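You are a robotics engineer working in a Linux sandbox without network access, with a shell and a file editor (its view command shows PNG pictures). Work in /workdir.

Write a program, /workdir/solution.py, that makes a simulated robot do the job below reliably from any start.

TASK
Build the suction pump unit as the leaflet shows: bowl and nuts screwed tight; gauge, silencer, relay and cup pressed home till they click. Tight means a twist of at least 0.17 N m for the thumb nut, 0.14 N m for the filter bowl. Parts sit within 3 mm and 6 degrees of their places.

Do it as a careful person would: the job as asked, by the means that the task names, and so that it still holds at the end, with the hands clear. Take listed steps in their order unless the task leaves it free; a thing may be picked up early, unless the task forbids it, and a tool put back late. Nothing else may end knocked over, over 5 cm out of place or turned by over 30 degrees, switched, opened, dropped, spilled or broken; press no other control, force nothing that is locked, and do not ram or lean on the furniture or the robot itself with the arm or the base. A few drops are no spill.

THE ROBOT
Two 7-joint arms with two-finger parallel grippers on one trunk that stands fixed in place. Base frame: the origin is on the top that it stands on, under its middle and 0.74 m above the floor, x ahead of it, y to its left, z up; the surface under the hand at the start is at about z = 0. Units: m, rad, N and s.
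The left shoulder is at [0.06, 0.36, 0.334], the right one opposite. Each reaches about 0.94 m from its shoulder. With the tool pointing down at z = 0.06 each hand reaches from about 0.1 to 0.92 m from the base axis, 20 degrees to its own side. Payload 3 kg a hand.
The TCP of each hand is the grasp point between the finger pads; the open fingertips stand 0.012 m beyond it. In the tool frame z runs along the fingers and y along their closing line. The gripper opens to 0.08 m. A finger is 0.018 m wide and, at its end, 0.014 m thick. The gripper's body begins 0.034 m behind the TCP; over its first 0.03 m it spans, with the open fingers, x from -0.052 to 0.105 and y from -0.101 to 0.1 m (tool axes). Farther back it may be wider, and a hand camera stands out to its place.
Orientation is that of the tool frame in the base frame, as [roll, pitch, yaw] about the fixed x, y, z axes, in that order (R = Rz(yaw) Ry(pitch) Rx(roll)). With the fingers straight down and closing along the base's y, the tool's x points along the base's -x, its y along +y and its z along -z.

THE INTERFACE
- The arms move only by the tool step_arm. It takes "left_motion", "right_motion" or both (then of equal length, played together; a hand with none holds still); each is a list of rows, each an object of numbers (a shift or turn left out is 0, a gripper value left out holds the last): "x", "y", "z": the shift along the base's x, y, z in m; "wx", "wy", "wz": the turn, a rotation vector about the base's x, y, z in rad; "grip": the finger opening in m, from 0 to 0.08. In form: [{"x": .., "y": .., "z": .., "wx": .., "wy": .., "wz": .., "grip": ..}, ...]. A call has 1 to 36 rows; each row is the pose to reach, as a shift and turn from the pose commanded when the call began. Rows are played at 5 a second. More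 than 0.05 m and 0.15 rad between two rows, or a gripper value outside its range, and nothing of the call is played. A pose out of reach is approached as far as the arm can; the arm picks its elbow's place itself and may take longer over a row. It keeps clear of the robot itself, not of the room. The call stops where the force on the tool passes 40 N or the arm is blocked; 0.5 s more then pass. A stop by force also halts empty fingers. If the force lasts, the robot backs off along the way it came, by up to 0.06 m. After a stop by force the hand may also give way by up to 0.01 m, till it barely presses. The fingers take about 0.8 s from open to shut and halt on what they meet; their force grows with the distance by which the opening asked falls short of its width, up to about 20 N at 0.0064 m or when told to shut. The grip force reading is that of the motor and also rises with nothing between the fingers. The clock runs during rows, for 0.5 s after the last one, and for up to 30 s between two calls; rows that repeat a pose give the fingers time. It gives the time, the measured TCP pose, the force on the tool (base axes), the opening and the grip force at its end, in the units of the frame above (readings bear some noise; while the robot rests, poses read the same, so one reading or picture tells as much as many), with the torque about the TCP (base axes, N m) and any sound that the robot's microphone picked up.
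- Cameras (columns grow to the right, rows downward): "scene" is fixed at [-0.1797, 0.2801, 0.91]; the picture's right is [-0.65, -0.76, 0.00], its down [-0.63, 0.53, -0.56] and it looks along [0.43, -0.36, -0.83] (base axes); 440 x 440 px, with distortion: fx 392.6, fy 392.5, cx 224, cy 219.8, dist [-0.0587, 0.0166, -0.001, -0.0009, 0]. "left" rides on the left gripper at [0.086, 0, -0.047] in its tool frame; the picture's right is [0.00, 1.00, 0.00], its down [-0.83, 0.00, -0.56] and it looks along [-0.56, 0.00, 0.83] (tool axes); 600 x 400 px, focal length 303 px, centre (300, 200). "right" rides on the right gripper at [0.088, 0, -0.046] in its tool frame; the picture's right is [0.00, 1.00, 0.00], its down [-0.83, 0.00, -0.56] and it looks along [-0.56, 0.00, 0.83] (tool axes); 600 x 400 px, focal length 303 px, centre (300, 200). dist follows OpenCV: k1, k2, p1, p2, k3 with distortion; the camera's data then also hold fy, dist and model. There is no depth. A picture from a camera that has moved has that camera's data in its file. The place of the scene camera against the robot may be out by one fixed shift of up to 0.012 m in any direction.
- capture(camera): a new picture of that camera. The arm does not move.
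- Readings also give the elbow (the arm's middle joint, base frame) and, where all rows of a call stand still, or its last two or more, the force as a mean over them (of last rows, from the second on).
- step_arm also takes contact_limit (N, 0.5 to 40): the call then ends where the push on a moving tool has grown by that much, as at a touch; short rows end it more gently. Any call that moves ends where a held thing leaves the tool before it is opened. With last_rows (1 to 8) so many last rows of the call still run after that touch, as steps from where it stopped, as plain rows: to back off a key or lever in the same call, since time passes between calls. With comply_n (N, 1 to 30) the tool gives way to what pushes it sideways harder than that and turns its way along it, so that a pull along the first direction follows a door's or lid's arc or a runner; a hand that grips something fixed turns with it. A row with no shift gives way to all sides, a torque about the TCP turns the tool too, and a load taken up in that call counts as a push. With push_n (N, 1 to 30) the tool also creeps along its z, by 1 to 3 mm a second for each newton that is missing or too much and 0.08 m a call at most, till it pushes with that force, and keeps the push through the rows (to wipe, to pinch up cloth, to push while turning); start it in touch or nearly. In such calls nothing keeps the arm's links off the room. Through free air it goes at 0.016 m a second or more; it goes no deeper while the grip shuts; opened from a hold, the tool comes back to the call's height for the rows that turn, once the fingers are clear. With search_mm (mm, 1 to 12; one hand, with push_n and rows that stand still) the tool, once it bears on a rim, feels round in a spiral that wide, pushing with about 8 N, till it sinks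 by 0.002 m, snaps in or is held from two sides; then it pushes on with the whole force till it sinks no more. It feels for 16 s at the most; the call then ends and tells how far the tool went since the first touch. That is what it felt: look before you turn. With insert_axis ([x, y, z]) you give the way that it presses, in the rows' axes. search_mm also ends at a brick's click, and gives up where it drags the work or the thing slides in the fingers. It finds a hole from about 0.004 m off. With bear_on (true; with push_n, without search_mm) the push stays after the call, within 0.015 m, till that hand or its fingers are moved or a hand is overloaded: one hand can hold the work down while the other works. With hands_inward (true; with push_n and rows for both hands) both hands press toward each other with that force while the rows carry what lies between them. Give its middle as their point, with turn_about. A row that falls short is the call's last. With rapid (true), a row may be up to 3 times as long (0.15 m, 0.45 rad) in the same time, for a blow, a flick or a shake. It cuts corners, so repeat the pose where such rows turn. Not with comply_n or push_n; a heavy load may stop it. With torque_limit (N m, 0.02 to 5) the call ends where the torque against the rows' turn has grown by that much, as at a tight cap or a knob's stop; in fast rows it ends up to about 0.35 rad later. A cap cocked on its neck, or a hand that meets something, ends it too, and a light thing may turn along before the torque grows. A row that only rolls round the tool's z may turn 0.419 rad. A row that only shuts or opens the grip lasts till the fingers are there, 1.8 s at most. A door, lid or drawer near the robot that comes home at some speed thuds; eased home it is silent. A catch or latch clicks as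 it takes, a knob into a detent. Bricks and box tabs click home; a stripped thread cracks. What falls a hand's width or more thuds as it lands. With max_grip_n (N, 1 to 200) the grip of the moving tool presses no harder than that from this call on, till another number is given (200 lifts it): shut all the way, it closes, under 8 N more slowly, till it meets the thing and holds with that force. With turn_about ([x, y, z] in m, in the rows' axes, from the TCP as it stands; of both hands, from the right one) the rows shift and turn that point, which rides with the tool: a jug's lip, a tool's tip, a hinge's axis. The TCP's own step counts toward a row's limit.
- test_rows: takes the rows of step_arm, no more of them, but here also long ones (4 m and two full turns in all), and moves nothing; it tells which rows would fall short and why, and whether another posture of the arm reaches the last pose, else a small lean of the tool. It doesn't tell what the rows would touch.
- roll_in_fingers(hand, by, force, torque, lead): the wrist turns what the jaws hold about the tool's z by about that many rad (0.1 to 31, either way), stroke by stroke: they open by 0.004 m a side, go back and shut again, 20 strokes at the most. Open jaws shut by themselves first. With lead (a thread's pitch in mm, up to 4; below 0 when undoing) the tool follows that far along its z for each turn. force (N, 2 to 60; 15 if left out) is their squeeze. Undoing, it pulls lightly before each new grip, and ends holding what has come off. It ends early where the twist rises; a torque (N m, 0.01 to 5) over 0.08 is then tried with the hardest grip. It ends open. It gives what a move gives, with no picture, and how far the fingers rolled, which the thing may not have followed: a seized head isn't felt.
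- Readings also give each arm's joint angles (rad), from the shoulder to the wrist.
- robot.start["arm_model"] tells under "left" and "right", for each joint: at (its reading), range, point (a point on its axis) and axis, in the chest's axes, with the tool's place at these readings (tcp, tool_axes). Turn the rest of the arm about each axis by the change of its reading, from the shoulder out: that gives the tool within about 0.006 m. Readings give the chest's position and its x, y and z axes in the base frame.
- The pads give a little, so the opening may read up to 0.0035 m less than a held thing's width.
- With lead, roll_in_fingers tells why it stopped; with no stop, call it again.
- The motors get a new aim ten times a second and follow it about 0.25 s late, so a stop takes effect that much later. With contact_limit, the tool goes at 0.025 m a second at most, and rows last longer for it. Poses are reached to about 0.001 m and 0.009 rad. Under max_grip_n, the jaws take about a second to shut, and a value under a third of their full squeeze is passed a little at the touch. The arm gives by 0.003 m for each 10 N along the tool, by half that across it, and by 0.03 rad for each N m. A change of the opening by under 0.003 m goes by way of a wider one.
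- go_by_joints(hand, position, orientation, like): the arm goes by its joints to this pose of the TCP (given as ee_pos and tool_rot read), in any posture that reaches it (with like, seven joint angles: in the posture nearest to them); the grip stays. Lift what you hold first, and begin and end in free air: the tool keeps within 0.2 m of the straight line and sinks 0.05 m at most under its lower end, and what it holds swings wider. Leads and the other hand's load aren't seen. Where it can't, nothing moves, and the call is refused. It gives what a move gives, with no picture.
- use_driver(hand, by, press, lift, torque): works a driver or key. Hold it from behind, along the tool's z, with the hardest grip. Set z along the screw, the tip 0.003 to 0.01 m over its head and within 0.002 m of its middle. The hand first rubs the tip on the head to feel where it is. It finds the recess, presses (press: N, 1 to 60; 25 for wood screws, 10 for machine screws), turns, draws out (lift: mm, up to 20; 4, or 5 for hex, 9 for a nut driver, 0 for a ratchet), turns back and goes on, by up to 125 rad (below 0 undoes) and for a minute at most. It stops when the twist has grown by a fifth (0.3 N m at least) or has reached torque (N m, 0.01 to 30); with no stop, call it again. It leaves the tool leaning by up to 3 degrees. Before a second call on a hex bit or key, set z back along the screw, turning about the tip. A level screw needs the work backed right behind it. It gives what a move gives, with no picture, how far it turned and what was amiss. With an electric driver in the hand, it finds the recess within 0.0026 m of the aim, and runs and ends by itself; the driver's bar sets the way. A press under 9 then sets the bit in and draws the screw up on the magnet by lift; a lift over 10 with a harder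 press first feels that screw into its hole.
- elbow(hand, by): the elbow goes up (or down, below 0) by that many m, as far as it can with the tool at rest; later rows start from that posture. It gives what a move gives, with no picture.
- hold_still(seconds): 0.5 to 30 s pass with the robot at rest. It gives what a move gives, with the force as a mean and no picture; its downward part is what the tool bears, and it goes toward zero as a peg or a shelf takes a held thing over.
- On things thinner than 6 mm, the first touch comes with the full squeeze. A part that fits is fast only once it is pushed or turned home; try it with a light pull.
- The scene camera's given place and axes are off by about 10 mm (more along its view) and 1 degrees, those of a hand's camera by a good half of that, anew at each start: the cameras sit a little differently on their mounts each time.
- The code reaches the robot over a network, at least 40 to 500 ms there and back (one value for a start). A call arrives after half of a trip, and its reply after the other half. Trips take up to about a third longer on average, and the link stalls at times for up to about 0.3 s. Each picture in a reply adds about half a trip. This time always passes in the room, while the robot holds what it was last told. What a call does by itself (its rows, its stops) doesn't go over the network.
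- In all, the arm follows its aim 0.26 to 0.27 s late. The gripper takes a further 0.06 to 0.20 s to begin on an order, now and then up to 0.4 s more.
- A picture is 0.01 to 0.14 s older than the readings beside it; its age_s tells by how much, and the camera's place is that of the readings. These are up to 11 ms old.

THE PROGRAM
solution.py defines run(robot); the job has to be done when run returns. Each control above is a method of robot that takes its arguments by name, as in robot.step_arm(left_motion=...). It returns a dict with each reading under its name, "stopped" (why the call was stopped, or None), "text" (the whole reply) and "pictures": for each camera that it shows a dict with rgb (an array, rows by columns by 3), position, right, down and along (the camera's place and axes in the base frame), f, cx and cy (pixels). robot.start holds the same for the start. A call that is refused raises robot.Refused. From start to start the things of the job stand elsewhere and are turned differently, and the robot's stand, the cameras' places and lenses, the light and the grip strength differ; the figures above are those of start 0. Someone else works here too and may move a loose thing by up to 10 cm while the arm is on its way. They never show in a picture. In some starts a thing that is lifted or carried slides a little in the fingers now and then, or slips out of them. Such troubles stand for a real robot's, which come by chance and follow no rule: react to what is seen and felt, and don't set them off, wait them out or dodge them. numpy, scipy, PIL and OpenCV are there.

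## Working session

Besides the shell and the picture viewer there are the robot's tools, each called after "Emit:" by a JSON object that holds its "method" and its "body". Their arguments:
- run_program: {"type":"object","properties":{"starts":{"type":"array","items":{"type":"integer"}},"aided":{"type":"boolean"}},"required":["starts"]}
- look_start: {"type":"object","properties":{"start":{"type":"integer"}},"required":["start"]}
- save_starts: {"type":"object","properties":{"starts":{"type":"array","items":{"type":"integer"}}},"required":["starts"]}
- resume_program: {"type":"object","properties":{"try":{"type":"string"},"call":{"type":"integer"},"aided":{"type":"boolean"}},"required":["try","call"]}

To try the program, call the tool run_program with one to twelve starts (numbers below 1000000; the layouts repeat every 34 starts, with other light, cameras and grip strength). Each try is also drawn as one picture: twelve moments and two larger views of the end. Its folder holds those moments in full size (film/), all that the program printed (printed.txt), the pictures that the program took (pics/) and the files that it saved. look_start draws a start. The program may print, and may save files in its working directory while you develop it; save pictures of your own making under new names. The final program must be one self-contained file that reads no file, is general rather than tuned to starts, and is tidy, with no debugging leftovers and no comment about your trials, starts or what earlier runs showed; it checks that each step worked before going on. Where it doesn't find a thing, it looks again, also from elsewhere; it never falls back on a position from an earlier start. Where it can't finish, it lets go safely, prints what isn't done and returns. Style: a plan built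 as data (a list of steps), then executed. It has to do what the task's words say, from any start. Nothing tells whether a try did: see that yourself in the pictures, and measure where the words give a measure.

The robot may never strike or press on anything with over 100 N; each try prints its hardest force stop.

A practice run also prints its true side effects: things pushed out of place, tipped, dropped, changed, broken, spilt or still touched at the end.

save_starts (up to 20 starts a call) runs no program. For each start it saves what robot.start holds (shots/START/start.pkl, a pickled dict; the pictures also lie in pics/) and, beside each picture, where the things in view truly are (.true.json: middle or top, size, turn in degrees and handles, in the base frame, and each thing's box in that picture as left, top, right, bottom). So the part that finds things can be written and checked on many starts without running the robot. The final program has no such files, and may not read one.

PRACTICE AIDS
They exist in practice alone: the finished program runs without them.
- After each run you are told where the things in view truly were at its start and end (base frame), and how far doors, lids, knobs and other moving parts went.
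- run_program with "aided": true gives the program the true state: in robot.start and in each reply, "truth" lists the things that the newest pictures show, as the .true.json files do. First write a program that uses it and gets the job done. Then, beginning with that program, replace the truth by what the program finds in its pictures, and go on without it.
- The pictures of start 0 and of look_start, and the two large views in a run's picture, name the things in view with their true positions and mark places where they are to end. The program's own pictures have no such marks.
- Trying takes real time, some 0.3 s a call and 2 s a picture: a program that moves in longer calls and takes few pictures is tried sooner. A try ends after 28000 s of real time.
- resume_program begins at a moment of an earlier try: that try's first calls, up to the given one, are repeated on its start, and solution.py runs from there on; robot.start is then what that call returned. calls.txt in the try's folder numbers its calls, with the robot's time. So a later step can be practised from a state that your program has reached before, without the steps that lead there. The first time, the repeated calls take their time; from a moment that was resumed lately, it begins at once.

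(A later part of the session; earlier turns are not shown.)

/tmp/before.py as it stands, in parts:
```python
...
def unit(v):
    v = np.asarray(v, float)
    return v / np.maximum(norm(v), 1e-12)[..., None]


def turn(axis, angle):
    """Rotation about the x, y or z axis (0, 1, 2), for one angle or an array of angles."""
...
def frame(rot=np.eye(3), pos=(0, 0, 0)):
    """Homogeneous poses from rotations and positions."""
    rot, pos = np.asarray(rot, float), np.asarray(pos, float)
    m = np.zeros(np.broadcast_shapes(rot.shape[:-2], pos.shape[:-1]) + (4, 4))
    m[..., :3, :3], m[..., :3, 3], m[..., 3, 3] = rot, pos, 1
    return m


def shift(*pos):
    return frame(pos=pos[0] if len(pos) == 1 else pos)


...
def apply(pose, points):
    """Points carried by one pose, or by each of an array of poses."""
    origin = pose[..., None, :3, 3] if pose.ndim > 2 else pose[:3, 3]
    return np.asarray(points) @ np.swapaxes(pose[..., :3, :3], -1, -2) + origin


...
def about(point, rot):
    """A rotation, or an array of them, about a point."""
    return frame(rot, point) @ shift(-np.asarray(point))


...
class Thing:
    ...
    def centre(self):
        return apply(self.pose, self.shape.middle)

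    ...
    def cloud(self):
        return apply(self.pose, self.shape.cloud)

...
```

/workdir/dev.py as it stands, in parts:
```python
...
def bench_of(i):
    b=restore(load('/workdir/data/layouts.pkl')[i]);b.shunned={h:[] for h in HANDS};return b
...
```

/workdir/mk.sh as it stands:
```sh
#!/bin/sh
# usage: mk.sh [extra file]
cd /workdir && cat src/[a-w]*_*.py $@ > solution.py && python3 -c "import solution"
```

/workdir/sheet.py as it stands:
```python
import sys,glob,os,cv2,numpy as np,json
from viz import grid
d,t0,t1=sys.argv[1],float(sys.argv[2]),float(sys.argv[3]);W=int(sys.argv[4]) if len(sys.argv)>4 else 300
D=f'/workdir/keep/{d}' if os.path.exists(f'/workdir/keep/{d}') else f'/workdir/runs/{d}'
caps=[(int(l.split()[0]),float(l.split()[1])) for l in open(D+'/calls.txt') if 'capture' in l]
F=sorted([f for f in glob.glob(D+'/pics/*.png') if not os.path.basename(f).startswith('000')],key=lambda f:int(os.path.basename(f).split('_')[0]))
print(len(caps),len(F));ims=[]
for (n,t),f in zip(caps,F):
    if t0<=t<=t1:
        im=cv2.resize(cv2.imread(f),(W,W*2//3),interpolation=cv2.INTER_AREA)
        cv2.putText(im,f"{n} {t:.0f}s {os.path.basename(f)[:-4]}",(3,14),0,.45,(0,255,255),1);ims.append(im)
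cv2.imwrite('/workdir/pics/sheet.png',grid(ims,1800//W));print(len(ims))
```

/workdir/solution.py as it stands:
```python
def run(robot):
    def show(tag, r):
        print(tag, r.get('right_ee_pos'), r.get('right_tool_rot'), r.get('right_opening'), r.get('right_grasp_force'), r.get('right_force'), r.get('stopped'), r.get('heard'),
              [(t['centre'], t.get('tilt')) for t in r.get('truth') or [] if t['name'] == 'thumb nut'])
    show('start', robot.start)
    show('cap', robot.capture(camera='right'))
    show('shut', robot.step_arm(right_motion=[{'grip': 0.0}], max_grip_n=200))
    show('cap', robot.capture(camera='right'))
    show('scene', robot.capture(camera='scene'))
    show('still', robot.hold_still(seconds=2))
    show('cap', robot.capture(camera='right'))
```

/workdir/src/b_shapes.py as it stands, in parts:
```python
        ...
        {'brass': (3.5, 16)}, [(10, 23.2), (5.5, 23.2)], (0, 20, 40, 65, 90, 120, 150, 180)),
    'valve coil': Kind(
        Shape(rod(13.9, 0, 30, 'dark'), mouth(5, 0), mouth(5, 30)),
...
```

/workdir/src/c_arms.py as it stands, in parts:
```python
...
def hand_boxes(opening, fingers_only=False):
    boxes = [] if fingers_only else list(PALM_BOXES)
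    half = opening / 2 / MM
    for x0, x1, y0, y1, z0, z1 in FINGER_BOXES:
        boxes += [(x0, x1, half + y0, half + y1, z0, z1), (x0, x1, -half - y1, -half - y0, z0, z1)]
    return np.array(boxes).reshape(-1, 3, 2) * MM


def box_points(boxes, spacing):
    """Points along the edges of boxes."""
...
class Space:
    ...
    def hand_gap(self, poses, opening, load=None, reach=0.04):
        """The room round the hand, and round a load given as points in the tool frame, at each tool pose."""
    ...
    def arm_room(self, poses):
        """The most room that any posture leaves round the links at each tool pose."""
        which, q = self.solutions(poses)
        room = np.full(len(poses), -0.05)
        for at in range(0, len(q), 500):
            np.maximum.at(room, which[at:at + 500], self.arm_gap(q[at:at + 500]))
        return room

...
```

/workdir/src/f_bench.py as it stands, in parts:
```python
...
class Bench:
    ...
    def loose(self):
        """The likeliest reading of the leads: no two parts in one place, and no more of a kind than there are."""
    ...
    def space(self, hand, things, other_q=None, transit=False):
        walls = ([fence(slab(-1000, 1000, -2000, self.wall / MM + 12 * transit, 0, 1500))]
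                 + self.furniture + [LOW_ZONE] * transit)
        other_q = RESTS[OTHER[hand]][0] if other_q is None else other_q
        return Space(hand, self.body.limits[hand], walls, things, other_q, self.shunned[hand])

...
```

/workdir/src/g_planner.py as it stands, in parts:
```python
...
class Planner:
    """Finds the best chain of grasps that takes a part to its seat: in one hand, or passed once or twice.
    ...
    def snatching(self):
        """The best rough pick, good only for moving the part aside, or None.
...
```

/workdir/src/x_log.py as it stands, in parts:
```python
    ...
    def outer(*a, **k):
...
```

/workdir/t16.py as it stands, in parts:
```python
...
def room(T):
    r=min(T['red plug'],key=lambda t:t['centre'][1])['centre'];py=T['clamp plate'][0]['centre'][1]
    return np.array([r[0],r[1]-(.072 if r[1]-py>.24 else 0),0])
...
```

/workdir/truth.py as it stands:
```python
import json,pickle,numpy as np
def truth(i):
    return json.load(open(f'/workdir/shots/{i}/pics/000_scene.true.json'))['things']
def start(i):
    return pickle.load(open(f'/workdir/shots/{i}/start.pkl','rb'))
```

```bash
cd /workdir; ./mk.sh; cmp solution.py keep/solution_v8.py
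cat src/x_exp9.py src/x_exp10.py; sed -n 1,20p src/c_arms.py | cut -c1-170;  sed -n 38,215p src/c_arms.py; python3 sheet.py 038_start1026 700 1100 450
```

```text
def run(robot):
    import pickle, time
    b=Body(robot);OUT=[];T0=time.time()
    bench=Bench(b,[]);bench.wall=-.53
    rng=np.random.default_rng(int(robot.start['pictures']['scene']['rgb'].sum())%100000)
    for h in ('left','right'): bench.park(h)
    S={h:b.pose(h) for h in HANDS};pts=box_points(hand_boxes(.03),.02);n=0
    while time.time()-T0<330:
        n+=1
        hand,foot,span=[('right','right',(-1.6,1.9)),('left','right',(-.3,2.)),('right','right',(-1.6,1.9)),('right','left',(-2.2,0.)),('left','left',(-2.2,0.))][n%5]
        centre=BASES[foot];phi=rng.uniform(*span);d=np.array([np.cos(phi),np.sin(phi),0]);lean=rng.choice([0,rng.uniform(0,1.15),rng.uniform(.5,1.15)]);yaw=rng.uniform(-np.pi,np.pi)
        a=phi+rng.normal(0,.8);e=np.array([np.cos(a),np.sin(a),0])
        rot=rotmat(lean*np.cross(UP,e))@turn(2,yaw)@DOWN
        z=rng.uniform(.006,.04) if lean else rng.uniform(.01,.11)
        if (pts@rot[2]).min()+z<-.012 : n-=1;continue
        rs=np.arange(.35,.03,-.0015);Ps=frame(rot,centre+np.outer(rs,d)+z*UP)
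        guard=(norm(apply(Ps,GUARDS[:,:3])[:,:,None]-FOOT_LINES).min(2)-GUARDS[:,3]).min(1);k=np.flatnonzero(guard<0)
        if not len(k) or k[0]+12>len(Ps) or k[0]<16: continue
        Ps=Ps[k[0]-16:k[0]+12];line=[shift(.1*d+.15*UP)@Ps[0]]+list(Ps)
        q=follow(hand,b.joints(hand),np.vstack([between(S[hand],line[0],np.linspace(.1,1,10)),between(line[0],line[1],[.33,.67,1])]))
        if not np.nan_to_num(np.minimum(q-b.limits[hand][0],b.limits[hand][1]-q),nan=-1).min()>-.25: continue
        rows=[dict(zip(('x','y','z','wx','wy','wz'),np.r_[P[:3,3]-S[hand][:3,3],rotvec(P[:3,:3]@S[hand][:3,:3].T)].tolist()),grip=.03) for P in line]
        try: t=robot.test_rows(**{hand+'_motion':rows})['text']
        except robot.Refused as e: t='REFUSED '+str(e)
        OUT.append(dict(hand=hand,foot=foot,phi=phi,lean=lean,line=np.array(line),q=q[-1],text=t))
    pickle.dump(OUT,open('out.pkl','wb'));print(len(OUT))


def run(robot):
    F = Fitter(robot, [s.part for s in PLAN]); b = F.bench; body = F.body
    C = [t for t in robot.start['truth'] if t['name'] == 'pump chassis'][0]['centre']
    F.persist(b.survey)
    if abs(C[0] - .31) + abs(C[1] + .17) > .004:
        log('room', foot_room(b.chassis.pose), show(b.chassis))
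        F.free_chassis()
        log('room', foot_room(b.chassis.pose), show(b.chassis))
        return
    DEV['limit'] = 700
    try:
        F.carry_out(PLAN[5])
    except (Trouble, SystemExit) as e:
        log('FAILED', e)
# ---------------------------------------------------------------- the arms' geometry

HANDS = ('right', 'left')
OTHER = {'left': 'right', 'right': 'left'}
BASES = {'left': np.array([0.06, 0.36, 0.0]), 'right': np.array([0.06, -0.36, 0.0])}
LINKS = [frame(turn(0, twist * QUARTER), (a, 0, 0)) @ shift(0, 0, d) for twist, a, d in (
    (0, 0, 0.334), (-1, 0, 0), (1, 0, 0.316), (1, 0.0825, 0), (-1, -0.0825, 0.384), (1, 0, 0), (1, 0.088, 0))]
TOOL = frame(turn(2, np.pi), (0, 0, 0.207))
# Joint angle = reading * sign + offset.
JOINT_SIGNS = {'left': np.array([-1, 1, -1, -1, -1, -1, -1]), 'right': np.array([1, 1, 1, -1, 1, -1, 1])}
JOINT_OFFSETS = np.array([0, 0, 0, 0, 0, np.pi, 0])

# Balls that cover each link of the right arm: link, x, y, z, radius. The left arm is its mirror image.
BALLS = np.array([
    (0, 0, -75, 0, 57), (0, 0, -20, 0, 60), (0, 0, -15, -70, 62), (0, 0, 0, -120, 60), (0, 0, 0, -170, 60),
    (1, 0, 0, 20, 60), (1, 0, 0, 75, 57), (1, 0, -70, 20, 62), (1, 0, -120, 0, 60), (1, 0, -170, 0, 58),
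    (2, 0, 0, -100, 60), (2, 20, 10, -55, 60), (2, 82, 60, 0, 55), (2, 70, 25, -10, 58),
    (3, 0, 0, 20, 57), (3, 0, 0, 60, 55), (3, -50, 40, 20, 60), (3, -82, 95, 0, 60),
    (4, 0, 0, -230, 60), (4, 0, 30, -190, 52), (4, 0, 70, -140, 37), (4, 0, 80, -100, 36), (4, 0, 85, -55, 40),
    (4, 0, 80, 0, 52), (4, 0, 35, 0, 52),
    slab(-96, 58, y - 96, y + 96, 0, 20), slab(-75, 58, y - 82, y + 82, 20, 95))], spacing=1))
# The robot's controls keep these balls of a hand (x, y, z, radius), and one at each fingertip, off a line in each foot.
GUARDS = np.array([(x, side * y, z, radius) for side in (1, -1) for x, y, z, radius in (
    (109, 12, -69, 97), (95, 11, -52, 99), (-45, 12, -49, 105), (10, 91, -48, 107), (-10, 91, -48, 107),
    (0, 0, -158, 153), (0, 64, -121, 125))]) * MM
FOOT_LINES = np.vstack([np.linspace((0.0655, y, 0.063), (0.0655, y, 0.132), 6) for y in (0.3536, -0.3536)])
RESTS = {hand: np.array([[swivel, -0.6, 0, -2.0, 0, 1.5, 0], [swivel, -0.5, 0, -2.2, 0, 1.7, 0]])
         for hand, swivel in (('left', 0.6), ('right', 0.0))}


def forward(hand, q):
    """The poses of the seven links and of the tool, for one posture or an array of postures."""
    q = np.asarray(q, float)
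    pose, poses = shift(BASES[hand]), []
    for k, link in enumerate(LINKS):
        pose = pose @ link @ spin(q[..., k])
        poses.append(pose)
    return np.stack(poses + [pose @ TOOL], -3)


def inverse(hand, pose, q7):
    """The two postures that reach a tool pose for each angle of the last joint; NaN where there is none."""
    wrist = pose @ inv(TOOL) @ spin(-q7) @ inv(LINKS[6])
    to_shoulder = BASES[hand] + LINKS[0][:3, 3] - wrist[..., :3, 3]
    offset, upper, fore = LINKS[3][0, 3], -LINKS[2][1, 3], LINKS[4][1, 3]
    a, b = np.hypot(upper, offset), np.hypot(fore, offset)
    with np.errstate(invalid='ignore'):
        q4 = (np.arccos((a * a + b * b - norm(to_shoulder) ** 2) / (2 * a * b))
              + np.arctan2(upper, offset) + np.arctan2(fore, offset) - 2 * np.pi)
        in4 = turn(2, -q4) @ [-offset, -upper, 0] - [-offset, fore, 0]
        in6 = np.einsum('...ji,...j->...i', wrist[..., :3, :3], to_shoulder)
        spread = np.arccos(in4[..., 1] / norm(in6[..., :2]))
    postures = []
    for side in (1, -1):
        q6 = (np.arctan2(in6[..., 0], in6[..., 1]) + side * spread + 1) % (2 * np.pi) - 1
        r5 = wrist[..., :3, :3] @ turn(2, -q6) @ turn(0, -QUARTER)
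        in5 = np.einsum('...ji,...j->...i', r5, to_shoulder) * np.sign(in4[..., :1])
        q5 = np.arctan2(-in5[..., 1], in5[..., 0])
        r3 = r5 @ turn(2, -q5) @ turn(0, QUARTER) @ turn(2, -q4) @ turn(0, -QUARTER)
        for lean in (1, -1):
            q1 = np.arctan2(lean * r3[..., 1, 2], lean * r3[..., 0, 2])
            q2 = lean * np.arccos(np.clip(r3[..., 2, 2], -1, 1))
            q3 = np.arctan2(lean * r3[..., 2, 1], -lean * r3[..., 2, 0])
            postures.append(np.stack([q1, q2, q3, q4, q5, q6, q7 + 0 * q1], -1))
    return np.stack(postures, -2)


def follow(hand, q, poses):
    """The postures along a row of tool poses when the joints move as little as they can."""
    q, postures = np.array(q, float), []
    for pose in poses:
        for _ in range(3):
            links = forward(hand, q)
            axes, tool = links[:7, :3, 2], links[7]
            jacobian = np.hstack([np.cross(axes, tool[:3, 3] - links[:7, :3, 3]), axes]).T
            miss = np.r_[pose[:3, 3] - tool[:3, 3], rotvec(pose[:3, :3] @ tool[:3, :3].T)]
            q = q + jacobian.T @ np.linalg.solve(jacobian @ jacobian.T + 1e-4 * np.eye(6), miss)
        postures.append(q if norm(miss[:3]) < 0.003 else q * np.nan)
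    return np.array(postures)


def waypoints(hand, start, goal):
    """Postures from start to goal, so close together that the tool keeps near a straight line between them."""
    for pieces in range(int(np.abs(goal - start)[:6].max() / 1.2) + 1, 8):
        stops = np.linspace(start, goal, 8 * pieces + 1)
        track = forward(hand, stops)[:, 7, :3, 3]
        legs = [track[8 * k:8 * k + 9] for k in range(pieces)]
        if all(norm(leg - np.linspace(leg[0], leg[-1], 9)).max() < 0.12
               and leg[:, 2].min() > leg[[0, -1], 2].min() - 0.03 for leg in legs):
            break
    return stops[::8]


def link_balls(hand, links):
    carriers = links[..., BALL_LINKS, :, :]
    return np.einsum('...bij,bj->...bi', carriers[..., :3, :3], BALL_CENTRES[hand]) + carriers[..., :3, 3]


def hand_boxes(opening, fingers_only=False):
    boxes = [] if fingers_only else list(PALM_BOXES)
    half = opening / 2 / MM
    for x0, x1, y0, y1, z0, z1 in FINGER_BOXES:
        boxes += [(x0, x1, half + y0, half + y1, z0, z1), (x0, x1, -half - y1, -half - y0, z0, z1)]
    return np.array(boxes).reshape(-1, 3, 2) * MM


def box_points(boxes, spacing):
    """Points along the edges of boxes."""
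    points = []
    for box in boxes:
        ticks = [np.linspace(low, high, int((high - low) / spacing) + 2) for low, high in box]
        grid = np.stack(np.meshgrid(*ticks), -1).reshape(-1, 3)
        points.append(grid[(grid[:, :, None] == box).any(2).sum(1) >= 2])
    return np.vstack(points)


@cache
def hand_model(opening):
    boxes = hand_boxes(opening)
    return boxes, box_points(boxes, 0.03)


def box_distance(boxes, points):
    """Signed distance from points to the nearest of some boxes."""
    middles, halves = (a.astype(np.float32)[..., None] for a in (boxes.mean(2), np.diff(boxes)[..., 0] / 2))
    flat, nearest = np.ascontiguousarray(points.reshape(-1, 3).T, np.float32), []
    for at in range(0, flat.shape[1] + 1, 2000):
        beyond = np.abs(flat[:, at:at + 2000] - middles) - halves
        nearest.append((np.sqrt((np.maximum(beyond, 0) ** 2).sum(1)) + np.minimum(beyond.max(1), 0)).min(0))
    return np.hstack(nearest).reshape(points.shape[:-1])


def arm_balls(hand, q):
    """Centres and radii of balls that cover an arm with its hand."""
    links = forward(hand, q)
    return np.vstack([link_balls(hand, links), apply(links[7], HAND_BALLS[:, :3])]), np.r_[BALL_RADII, HAND_BALLS[:, 3]]


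class Space:
    """What one arm has to keep clear of: furniture, the things on the table, the other arm and itself.

    Gaps to the robot's own body are counted short, since its controls insist on more room there.
    """

    def __init__(self, hand, limits, furniture, things, other_q, shunned=()):
        self.hand, self.limits, self.furniture, self.shunned = hand, limits, furniture, shunned
        self.points = np.vstack([t.cloud() for t in things] + [np.full((1, 3), 9.0)]).astype(np.float32)
        self.points = self.points[self.points[:, 2] > 0.002]
        cells = np.unique(np.rint(self.points[self.points[:, 2] > 0.015] / 0.01) @ [1e6, 1e3, 1], return_index=True)[1]
        self.tree = cKDTree(self.points[self.points[:, 2] > 0.015][cells])
        self.balls, self.radii = arm_balls(OTHER[hand], other_q)

    def hand_gap(self, poses, opening, load=None, reach=0.04):
        """The room round the hand, and round a load given as points in the tool frame, at each tool pose."""
        boxes, probes = hand_model(round(opening, 3))
        if load is not None:
            bounds = np.stack([load.min(0), load.max(0)], -1)[None]
            boxes, probes = np.vstack([boxes, bounds]), np.vstack([probes, box_points(bounds, 0.03)])
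        probes, back = apply(poses, probes), inv(poses).astype(np.float32)
        low, high = probes.min(1) - reach, probes.max(1) + reach
        guards = np.vstack([GUARDS] + [(0, side * (opening / 2 + 0.007), 0.004, 0.111) for side in (1, -1)])
        guard = (norm(apply(poses, guards[:, :3])[:, :, None] - FOOT_LINES).min(2) - guards[:, 3]).min(1)
        gap = np.minimum(np.interp(guard, (-0.1, 0.009, 0.02), (-0.101, 0.008, 0.04)),
                         probes[..., 2].min(1)).clip(None, reach)
        for thing in self.furniture + [POLE, FEET]:
            near = (gap > -0.008) & (thing.distance((low + high) / 2) < norm(high - low) / 2)
            if near.any():
                gap[near] = np.minimum(gap[near], thing.distance(probes[near]).min(1) - 0.002)
        near = (norm(self.balls - poses[:, None, :3, 3]) < 0.3).any(0)
        if near.any():
            gap = np.minimum(gap, (box_distance(boxes, apply(back, self.balls[near])) - self.radii[near]).min(1) - 0.025)
        live = np.flatnonzero((low[:, 2] < 0.1) & (gap > -min(reach, 0.008)))
        for part in np.array_split(live, len(live) // 24 + 1) if len(live) else ():
            near = self.points[((self.points > low[part].min(0)) & (self.points < high[part].max(0))).all(1)]
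            x, y, z = local = np.swapaxes(back[part, :3, :3] @ near.T + back[part, :3, 3:], 0, 1)
            below = boxes[len(PALM_BOXES):, :, 1].max(0) + reach
            k, point = np.nonzero((z < reach - 0.034) | (z < below[2]) & (np.abs(y) < below[1])
                                  & (np.abs(x) < np.abs(boxes[len(PALM_BOXES):, 0]).max() + reach))
            np.minimum.at(gap, part[k], box_distance(boxes, local[:, k, point].T))
        return gap

    def arm_gap(self, q):
        """The room round the arm's links in each posture."""
        links = forward(self.hand, q)
        balls = link_balls(self.hand, links)
        free, far, near, inner = BALL_LINKS >= 2, BALL_LINKS >= 4, BALL_LINKS <= 1, BALL_LINKS <= 3
        gaps = [balls[:, free, 2] - BALL_RADII[free],
                self.tree.query(balls[:, far], distance_upper_bound=0.1)[0] - BALL_RADII[far] - 0.003,
                POLE.distance(balls[:, free]) - BALL_RADII[free],
                FEET.distance(balls[:, far]) - BALL_RADII[far] - 0.035,
                (norm(balls[:, :, None] - self.balls) - self.radii).min(2) - BALL_RADII - 0.02 * free,
                (norm(balls[:, far, None] - balls[:, None, near]) - BALL_RADII[near]).min(2) - BALL_RADII[far] - 0.005,
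                box_distance(hand_boxes(0.08), apply(inv(links[:, 7]), balls[:, inner])) - BALL_RADII[inner] - 0.015]
        return np.minimum(np.hstack(gaps).min(1), self.furniture_gap(balls))

    def furniture_gap(self, balls):
        free = BALL_LINKS >= 2
        return np.hstack([t.distance(balls[:, free]) - BALL_RADII[free] for t in self.furniture]).min(1)
84 84
22
```

View /workdir/pics/sheet.png

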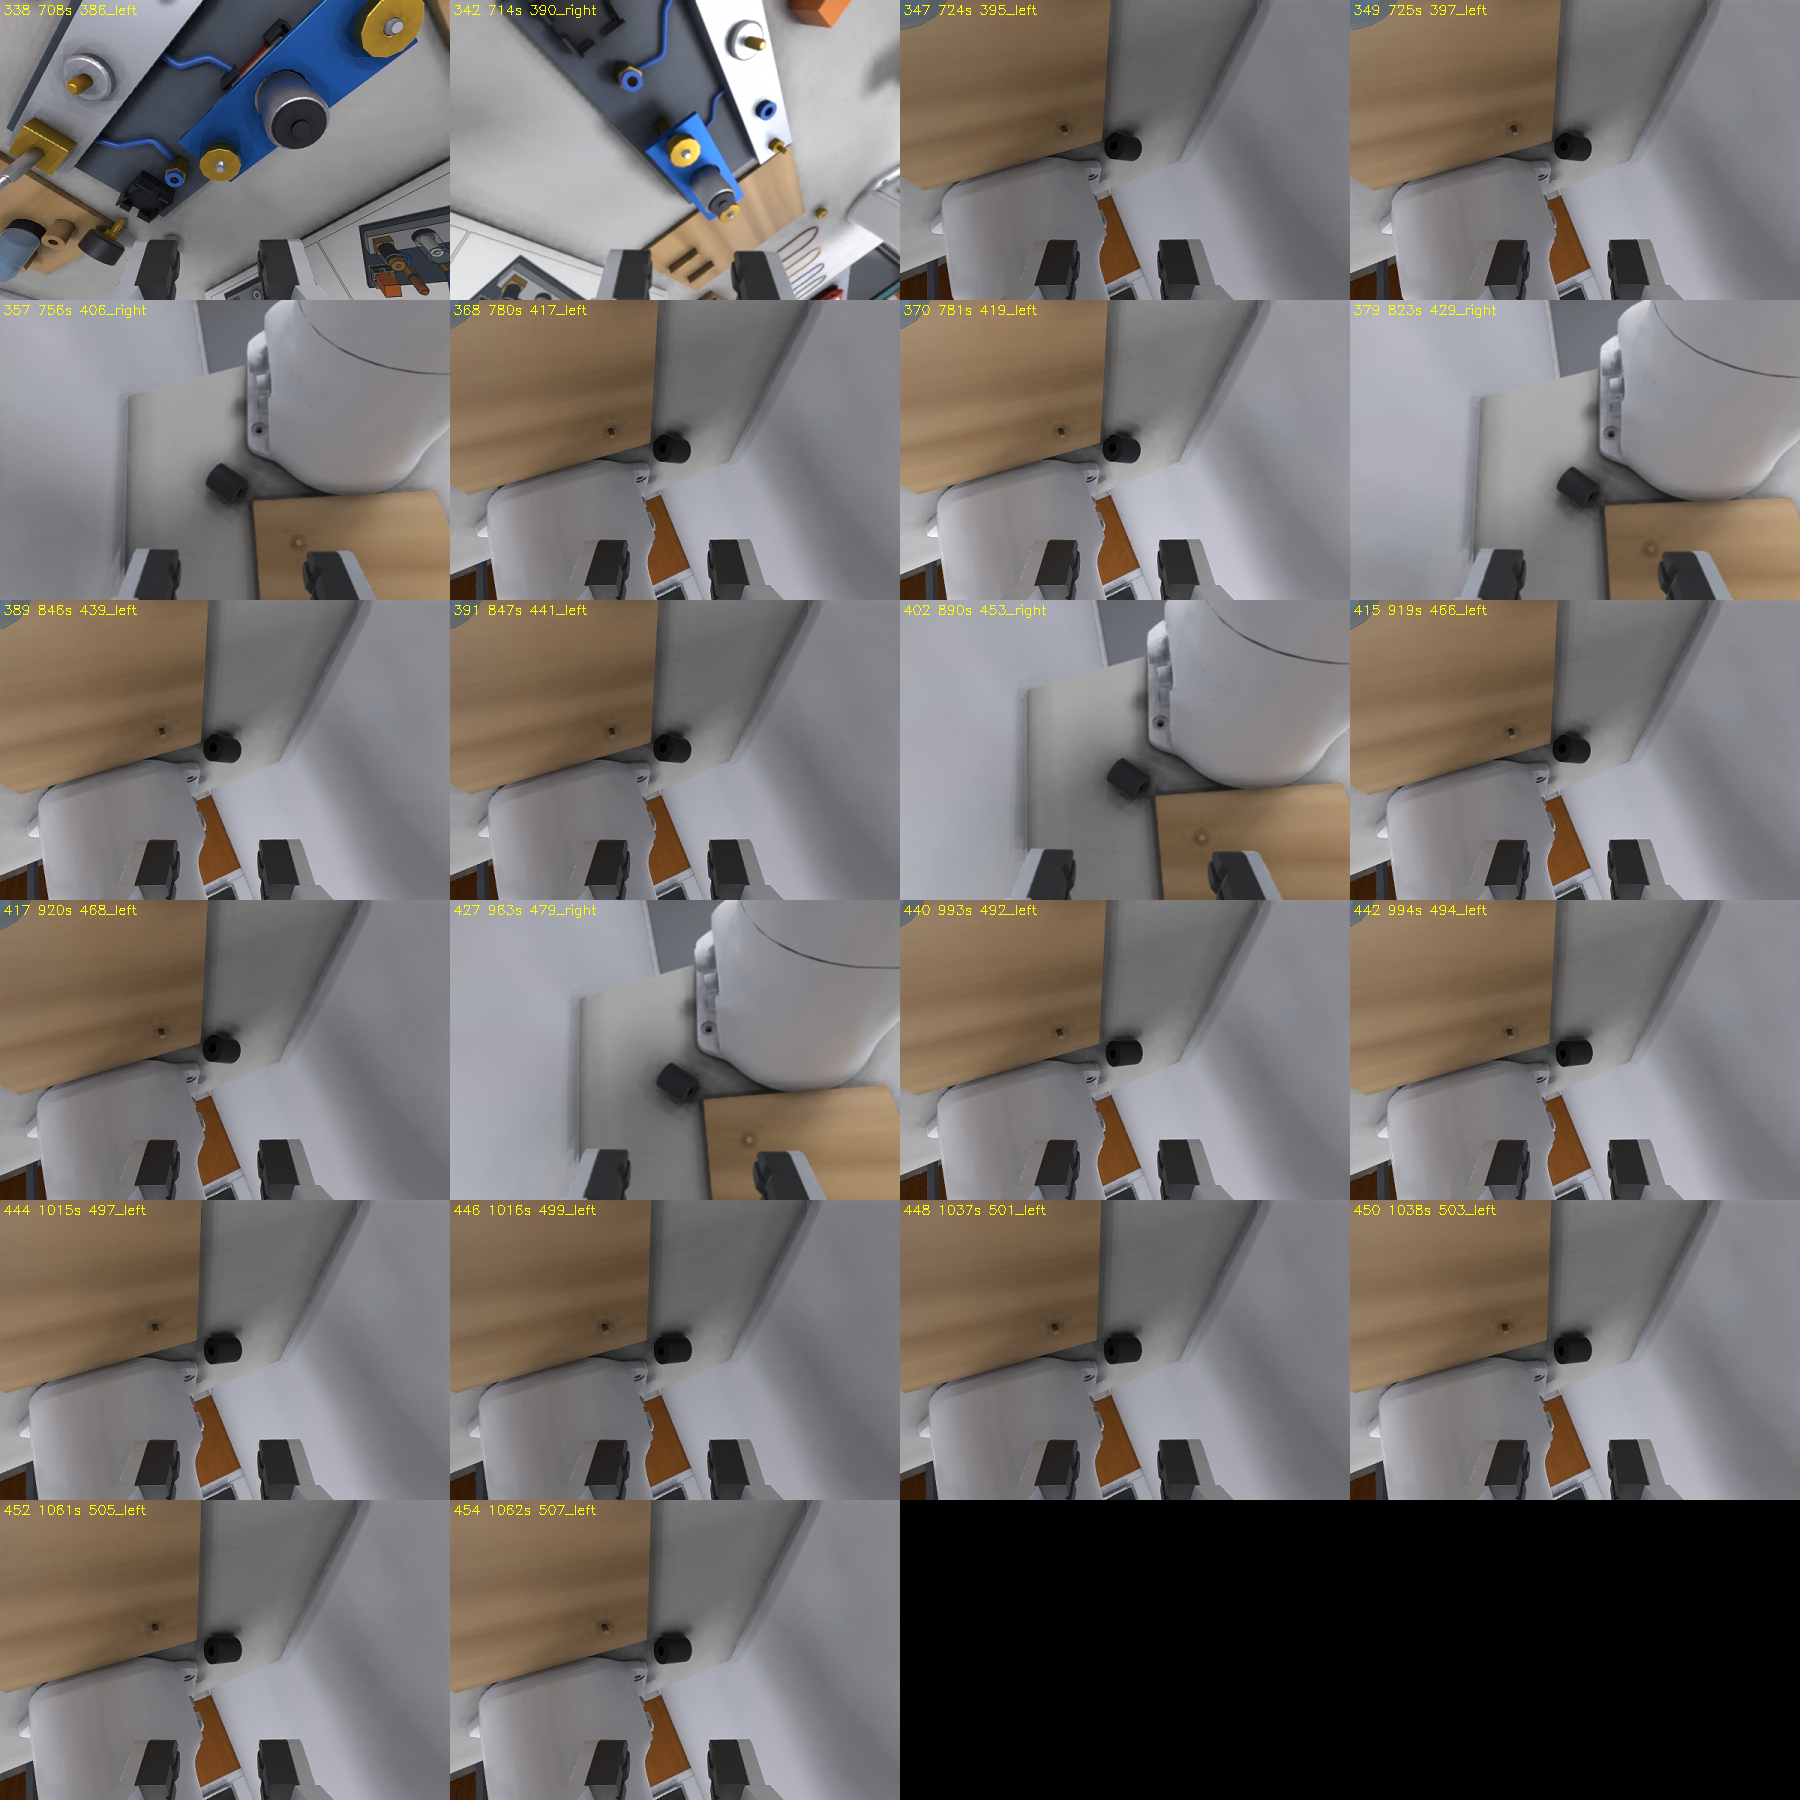

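```bash
cd /workdir; sed -n 216,326p src/c_arms.py; cat > t125.py <<'E'
from dev import *
b=bench_of(6);part=[t for t in b.loose() if t.name=='valve coil'][0]
print(part.centre,part.axis,b.wall)
P=Planner(b,part);sp=P.space('right');rng=np.random.default_rng(0)
roll=unit(np.cross(part.axis,UP));roll*=np.sign(roll[0]);top=part.cloud()[:,2].max();print(roll,top)
for opening in (0.0,0.04,0.08):
  tips=box_points(hand_boxes(opening,True),1)
  for beyond in (0,.004,.008,.012,.018):
    lo,hi=np.array([(-np.pi,0,-np.pi,-.008),(np.pi,1.4,np.pi,.008)]);X=rng.uniform(lo,hi,(6000,4))
    for g in range(8):
        az,lean,sp_,al=X.T
        R=turn(2,az)@turn(1,lean)@turn(2,sp_)@DOWN
        w=np.einsum('nij,kj->nki',R,tips);low=w[np.arange(len(w)),w[...,2].argmin(1)]
        T=frame(R,part.centre*[1,1,0]+top*UP-beyond*roll+np.outer(al,part.axis)-low)
        gaps=sp.hand_gap(T,opening,reach=.008);live=np.argsort(-gaps)[:800];room=np.full(len(T),-1.);room[live]=sp.arm_room(T[live])
        slack=np.minimum(gaps,(room-.012)/2);o=np.argsort(-slack);best=X[o[0]],gaps[o[0]],room[o[0]]
        X=X[o[:40]].repeat(25,0);X=(X+rng.normal(0,(.1,.1,.1,.003),X.shape)*rng.random((len(X),1))).clip(lo,hi)
    print(opening,beyond,best,flush=True)
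E
timeout 250 python3 t125.py
```

```text
    def joint_room(self, q):
        return np.nan_to_num(np.minimum(q - self.limits[0], self.limits[1] - q), nan=-1).min(-1)

    def allows(self, postures):
        return self.joint_room(postures).min() > 0.04 and self.arm_gap(postures).min() > 0.012

    def strain(self, q):
        """How awkward each posture is: twisted, folded, stretched, near a joint's end or like one that was refused."""
        room = np.minimum(q - self.limits[0], self.limits[1] - q)
        tight = np.maximum(0, 1 - room / [0.4, 0.3, 0.4, 0.3, 0.4, 0.4, 0.4])
        twist = q ** 2 @ [0.03, 0, 0.3, 0, 0.15, 0, 0.01]
        refused = sum(5.0 * (np.abs(q - other).max(-1) < 0.3) for other in self.shunned)
        return twist + 2 * (tight ** 2).sum(-1) + 4 * np.maximum(0, q[..., 3] + 0.9) ** 2 + refused

    def stigma(self, poses):
        """The cost of each tool pose for being like one that led to trouble."""
        bad = forward(self.hand, np.reshape(self.shunned, (-1, 7)))[:, 7]
        apart = np.abs(poses[:, None] - bad)[..., :3, :] / [0.2, 0.2, 0.2, 0.015]
        return 4.0 * (apart.max((2, 3)) < 1).sum(1)

    def solutions(self, poses, step=0.1):
        """All postures within the joints' range that reach some tool poses, each with its pose's index."""
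        q7 = np.arange(self.limits[0, 6] + 0.05, self.limits[1, 6] - 0.05, step)
        q = inverse(self.hand, poses[:, None], q7).reshape(len(poses), 4 * len(q7), 7)
        which, k = np.nonzero(self.joint_room(q) > 0.04)
        return which, q[which, k]

    def arm_room(self, poses):
        """The most room that any posture leaves round the links at each tool pose."""
        which, q = self.solutions(poses)
        room = np.full(len(poses), -0.05)
        for at in range(0, len(q), 500):
            np.maximum.at(room, which[at:at + 500], self.arm_gap(q[at:at + 500]))
        return room

    def choices(self, which, q, costs, count, margin=0.012):
        """So many cheap postures with the links in the clear, all unlike each other: cost, pose's index, posture.

        Of those that differ only in the last joint, two are taken.
        """
        costs, kept = costs + self.strain(q), []
        waiting = np.argsort(costs)[:np.isfinite(costs).sum()]
        for _ in range(25):
            if not len(waiting) or len(kept) > count + 3:
                break
            batch, waiting = waiting[:80], waiting[80:]
            gaps = self.arm_gap(q[batch])
            costs[batch] += np.where(gaps > margin, 2 * np.maximum(0, 1 - gaps / 0.05) ** 2, np.inf)
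            batch = batch[np.argsort(costs[batch])[:(gaps > margin).sum()]]
            while len(batch):
                best = q[batch[0]]
                joints = 6 if any(np.abs(best - q[k])[:6].max() < 0.2 for k in kept) else 7
                kept.append(batch[0])
                batch, waiting = (some[np.abs(q[some] - best)[:, :joints].max(1) > 0.2] for some in (batch, waiting))
        return sorted(((costs[k], which[k], q[k]) for k in kept), key=first)[:count]

    def roomier(self, q, opening, load):
        """A posture near q from which the hand can swing off safely: q itself, unless the hand is close to something."""
        steps = 0.05 * unit(lattice((0, 1, -1), (0, 1, -1), (0, 1)))
        poses = shift(np.multiply.outer([0.25, 0.5, 1], steps)) @ forward(self.hand, q)[7]
        gaps = self.hand_gap(poses.reshape(-1, 4, 4), opening, load).reshape(3, -1)
        for k in np.argsort(-gaps.sum(0)) if gaps[0, 0] < 0.015 else ():
            if gaps[2, k] > gaps[0, 0] + 0.004 and gaps[:, k].min() > gaps[0, 0] - 0.001:
                if self.allows(line := follow(self.hand, q, poses[:, k])):
                    return line[-1]
        return q

    def route(self, start, goal, opening, load, trail):
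        """Postures to pass on the way from start to goal, the goal included; None where there is no way.

        Ways grow from both ends: by lifting the hand, by chance, by the posture of rest and back along the arm's trail.
        """
        def slack(q):
            hand = self.hand_gap(forward(self.hand, q)[:, 7], opening, load)
            return np.minimum(hand - 0.03, self.arm_gap(q) - 0.02)

        ends = np.array([start, goal])
        allowed = np.minimum(slack(ends), 0) - 0.002

        def clear(a, b):
            q = np.linspace(a, b, int(np.abs(b - a).max() / 0.05) + 2)
            away = np.abs(q[:, None] - ends).max(2)
            need = np.minimum((allowed + 0.02 * np.maximum(away - 0.3, 0)).min(1), 0)
            return all((slack(q[k::4]) >= need[k::4]).all() for k in (2, 0, 1, 3) if len(q) > k)

        if clear(start, goal):
            return [goal]
        random, trees = np.random.default_rng(len(self.shunned)), [[[start]], [[goal]]]
        lifted = [(side, follow(self.hand, q, shift(np.outer([0.04, 0.08, 0.12], UP)) @ forward(self.hand, q)[7])[-1])
                  for side, q in enumerate(ends)]
        known, chance = [(1, RESTS[self.hand][0])] + [(0, q) for q in trail[::-1]], [(0, None), (1, None)]
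        for side, via in lifted + 8 * chance + known + 50 * chance:
            tree = trees[side]
            if via is None:
                root = tree[random.integers(len(tree))][-1]
                via = (root + random.uniform(0, 0.7) * (ends[1 - side] - root)
                       + random.normal(0, 0.3, 7) - 0.15 * np.eye(7)[1])
            if self.joint_room(via) < 0.06 or self.strain(via) > 5 or slack(via[None])[0] < 0:
                continue
            joined = []
            for paths in (tree, trees[1 - side]):
                nearest = sorted(paths, key=lambda path: 0.3 * len(path) + norm(path[-1] - via))[:2]
                if not (path := next((path for path in nearest if clear(path[-1], via)), None)):
                    break
                joined.append(path)
            if len(joined) == 2:
                way = joined[0] + [via] + joined[1][::-1]
                return (way[::-1] if side else way)[1:]
            tree += [path + [via] for path in joined]
        return None
[ 0.099 -0.482  0.013] [0.722 0.692 0.   ] -0.5890000000000783
[ 0.692 -0.722  0.   ] 0.02699402290771502
0.0 0 (array([-0.219,  0.808,  2.456,  0.008]), np.float64(0.003445742418989539), np.float64(0.019174170494079587))
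0.0 0.004 (array([-0.227,  0.815,  2.443,  0.006]), np.float64(0.002573421224951744), np.float64(0.01947606801986694))
0.0 0.008 (array([-0.244,  0.839,  2.456,  0.004]), np.float64(0.0014341043883331628), np.float64(0.01644254922866821))
0.0 0.012 (array([-0.264,  0.859,  2.441,  0.   ]), np.float64(-6.57803949182939e-05), np.float64(0.012562644481658933))
0.0 0.018 (array([-0.273,  0.892,  2.429, -0.008]), np.float64(-0.0017935112118721008), np.float64(0.008394491672515866))
0.04 0 (array([-0.032,  0.889,  2.337,  0.008]), np.float64(0.003170922165736556), np.float64(0.02869067668914795))
0.04 0.004 (array([-0.074,  0.893,  2.369,  0.008]), np.float64(0.003568161278963089), np.float64(0.026892404556274414))
0.04 0.008 (array([-0.097,  0.906,  2.398,  0.008]), np.float64(0.0035961607936769724), np.float64(0.026252310276031494))
0.04 0.012 (array([-0.16 ,  0.919,  2.414,  0.008]), np.float64(0.0030562952160835266), np.float64(0.022044491767883298))
0.04 0.018 (array([-0.218,  0.927,  2.463,  0.008]), np.float64(0.0009748723346177518), np.float64(0.014048707485198972))
0.08 0 (array([0.233, 1.016, 2.207, 0.008]), np.float64(0.003431473160162568), np.float64(0.02931173178239312))
0.08 0.004 (array([0.193, 1.016, 2.217, 0.008]), np.float64(0.0035626590251922607), np.float64(0.028043328348028352))
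0.08 0.008 (array([0.167, 1.038, 2.258, 0.005]), np.float64(0.0028519209008663893), np.float64(0.025555587927603502))
0.08 0.012 (array([0.091, 1.016, 2.291, 0.007]), np.float64(0.004151672124862671), np.float64(0.028351044921332728))
0.08 0.018 (array([0.008, 1.042, 2.327, 0.005]), np.float64(0.00327459373511374), np.float64(0.028978030681610107))
```

```bash
cd /workdir; cat > t126.py <<'E'
from dev import *
from multiprocessing import Pool
def job(d):
    b=bench_of(6);part=[t for t in b.loose() if t.name=='valve coil'][0]
    roll=unit(np.cross(part.axis,UP));roll*=np.sign(roll[0])
    new=part.at(shift(d*roll)@part.pose);b.leads[new]=b.leads.pop(part)
    t=time.time();a=Planner(b,new).snatching()
    return d,new.centre,a and (round(a.cost,1),a.hand,a.opening,(apply(inv(a.tools[0]),new.centre)*1e3).round()),round(time.time()-t)
for r in Pool(2).map(job,(0,.01,.02,.03,.045,.06,.09,.12),1): print(r)
E
timeout 250 python3 t126.py; grep -n "def wrap" -B2 -A32 src/x_log.py | cut -c1-220 | head -70; grep -n "make_room" src/x_log.py fake.py | cut -c1-260
```

```text
(0, array([ 0.099, -0.482,  0.013]), (np.float64(12.4), 'right', np.float64(0.052000000000000005), array([-3., -7., 20.])), 20)
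(0.01, array([ 0.106, -0.489,  0.013]), (np.float64(13.0), 'right', np.float64(0.048), array([-4., -6., 20.])), 16)
(0.02, array([ 0.113, -0.496,  0.013]), (np.float64(14.1), 'right', np.float64(0.056), array([ -2., -12.,  23.])), 24)
(0.03, array([ 0.12 , -0.504,  0.013]), None, 31)
(0.045, array([ 0.13 , -0.514,  0.013]), (np.float64(9.3), 'right', np.float64(0.064), array([ 1.,  9., 15.])), 14)
(0.06, array([ 0.141, -0.525,  0.013]), None, 37)
(0.09, array([ 0.161, -0.547,  0.013]), (np.float64(9.6), 'right', np.float64(0.07200000000000001), array([  2., -12.,  16.])), 28)
(0.12, array([ 0.182, -0.569,  0.013]), (np.float64(11.2), 'right', np.float64(0.048), array([-1.,  1., 17.])), 28)
src/x_log.py:148:for name in ('carry_out', 'make_room', 'pick', 'hand_over', 'set_down', 'insert', 'measure', 'press', 'screw'):
fake.py:69:mr=F.make_room
fake.py:70:def make_room(*a): OUT.append(f'room{F.step}');mr(*a)
fake.py:71:F.make_room=make_room
```

```bash
cd /workdir; cat > t126.py <<'E'
from dev import *
from multiprocessing import Pool
def job(a):
    x,y,yaw=a
    b=bench_of(6);part=[t for t in b.loose() if t.name=='valve coil'][0]
    new=part.at(shift(x-part.centre[0],y-part.centre[1],0)@about(part.centre,turn(2,np.radians(yaw-44)))@part.pose);b.leads[new]=b.leads.pop(part)
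    t=time.time();r=Planner(b,new).snatching()
    return a,r and (round(float(r.cost),1),r.hand,round(float(r.opening),3),(apply(inv(r.tools[0]),new.centre)*1e3).round()),round(time.time()-t)
for r in Pool(2).map(job,[(.1,-.485,0),(.1,-.485,90),(.11,-.495,0),(.11,-.495,90),(.11,-.495,20),(.11,-.495,70),(.125,-.5,20),(.125,-.5,70),(.14,-.5,44),(.16,-.505,44),(.18,-.51,44),(.2,-.51,44)],1): print(r)
E
timeout 250 python3 t126.py
```

```text
((0.1, -0.485, 0), (10.2, 'right', 0.052, array([-0., -8., 19.])), 23)
((0.1, -0.485, 90), None, 20)
((0.11, -0.495, 0), None, 24)
((0.11, -0.495, 90), None, 22)
((0.11, -0.495, 20), None, 26)
((0.11, -0.495, 70), None, 23)
((0.125, -0.5, 20), (9.7, 'right', 0.052, array([ 0.,  1., 12.])), 13)
((0.125, -0.5, 70), (9.5, 'right', 0.08, array([ -3., -16.,  16.])), 12)
((0.14, -0.5, 44), (8.3, 'right', 0.056, array([ 1., -6., 11.])), 13)
((0.16, -0.505, 44), (6.5, 'right', 0.044, array([ 0., -1., 10.])), 10)
((0.18, -0.51, 44), (6.5, 'right', 0.04, array([-7., -0.,  7.])), 15)
((0.2, -0.51, 44), (5.4, 'right', 0.044, array([ 0., -0.,  3.])), 14)
```

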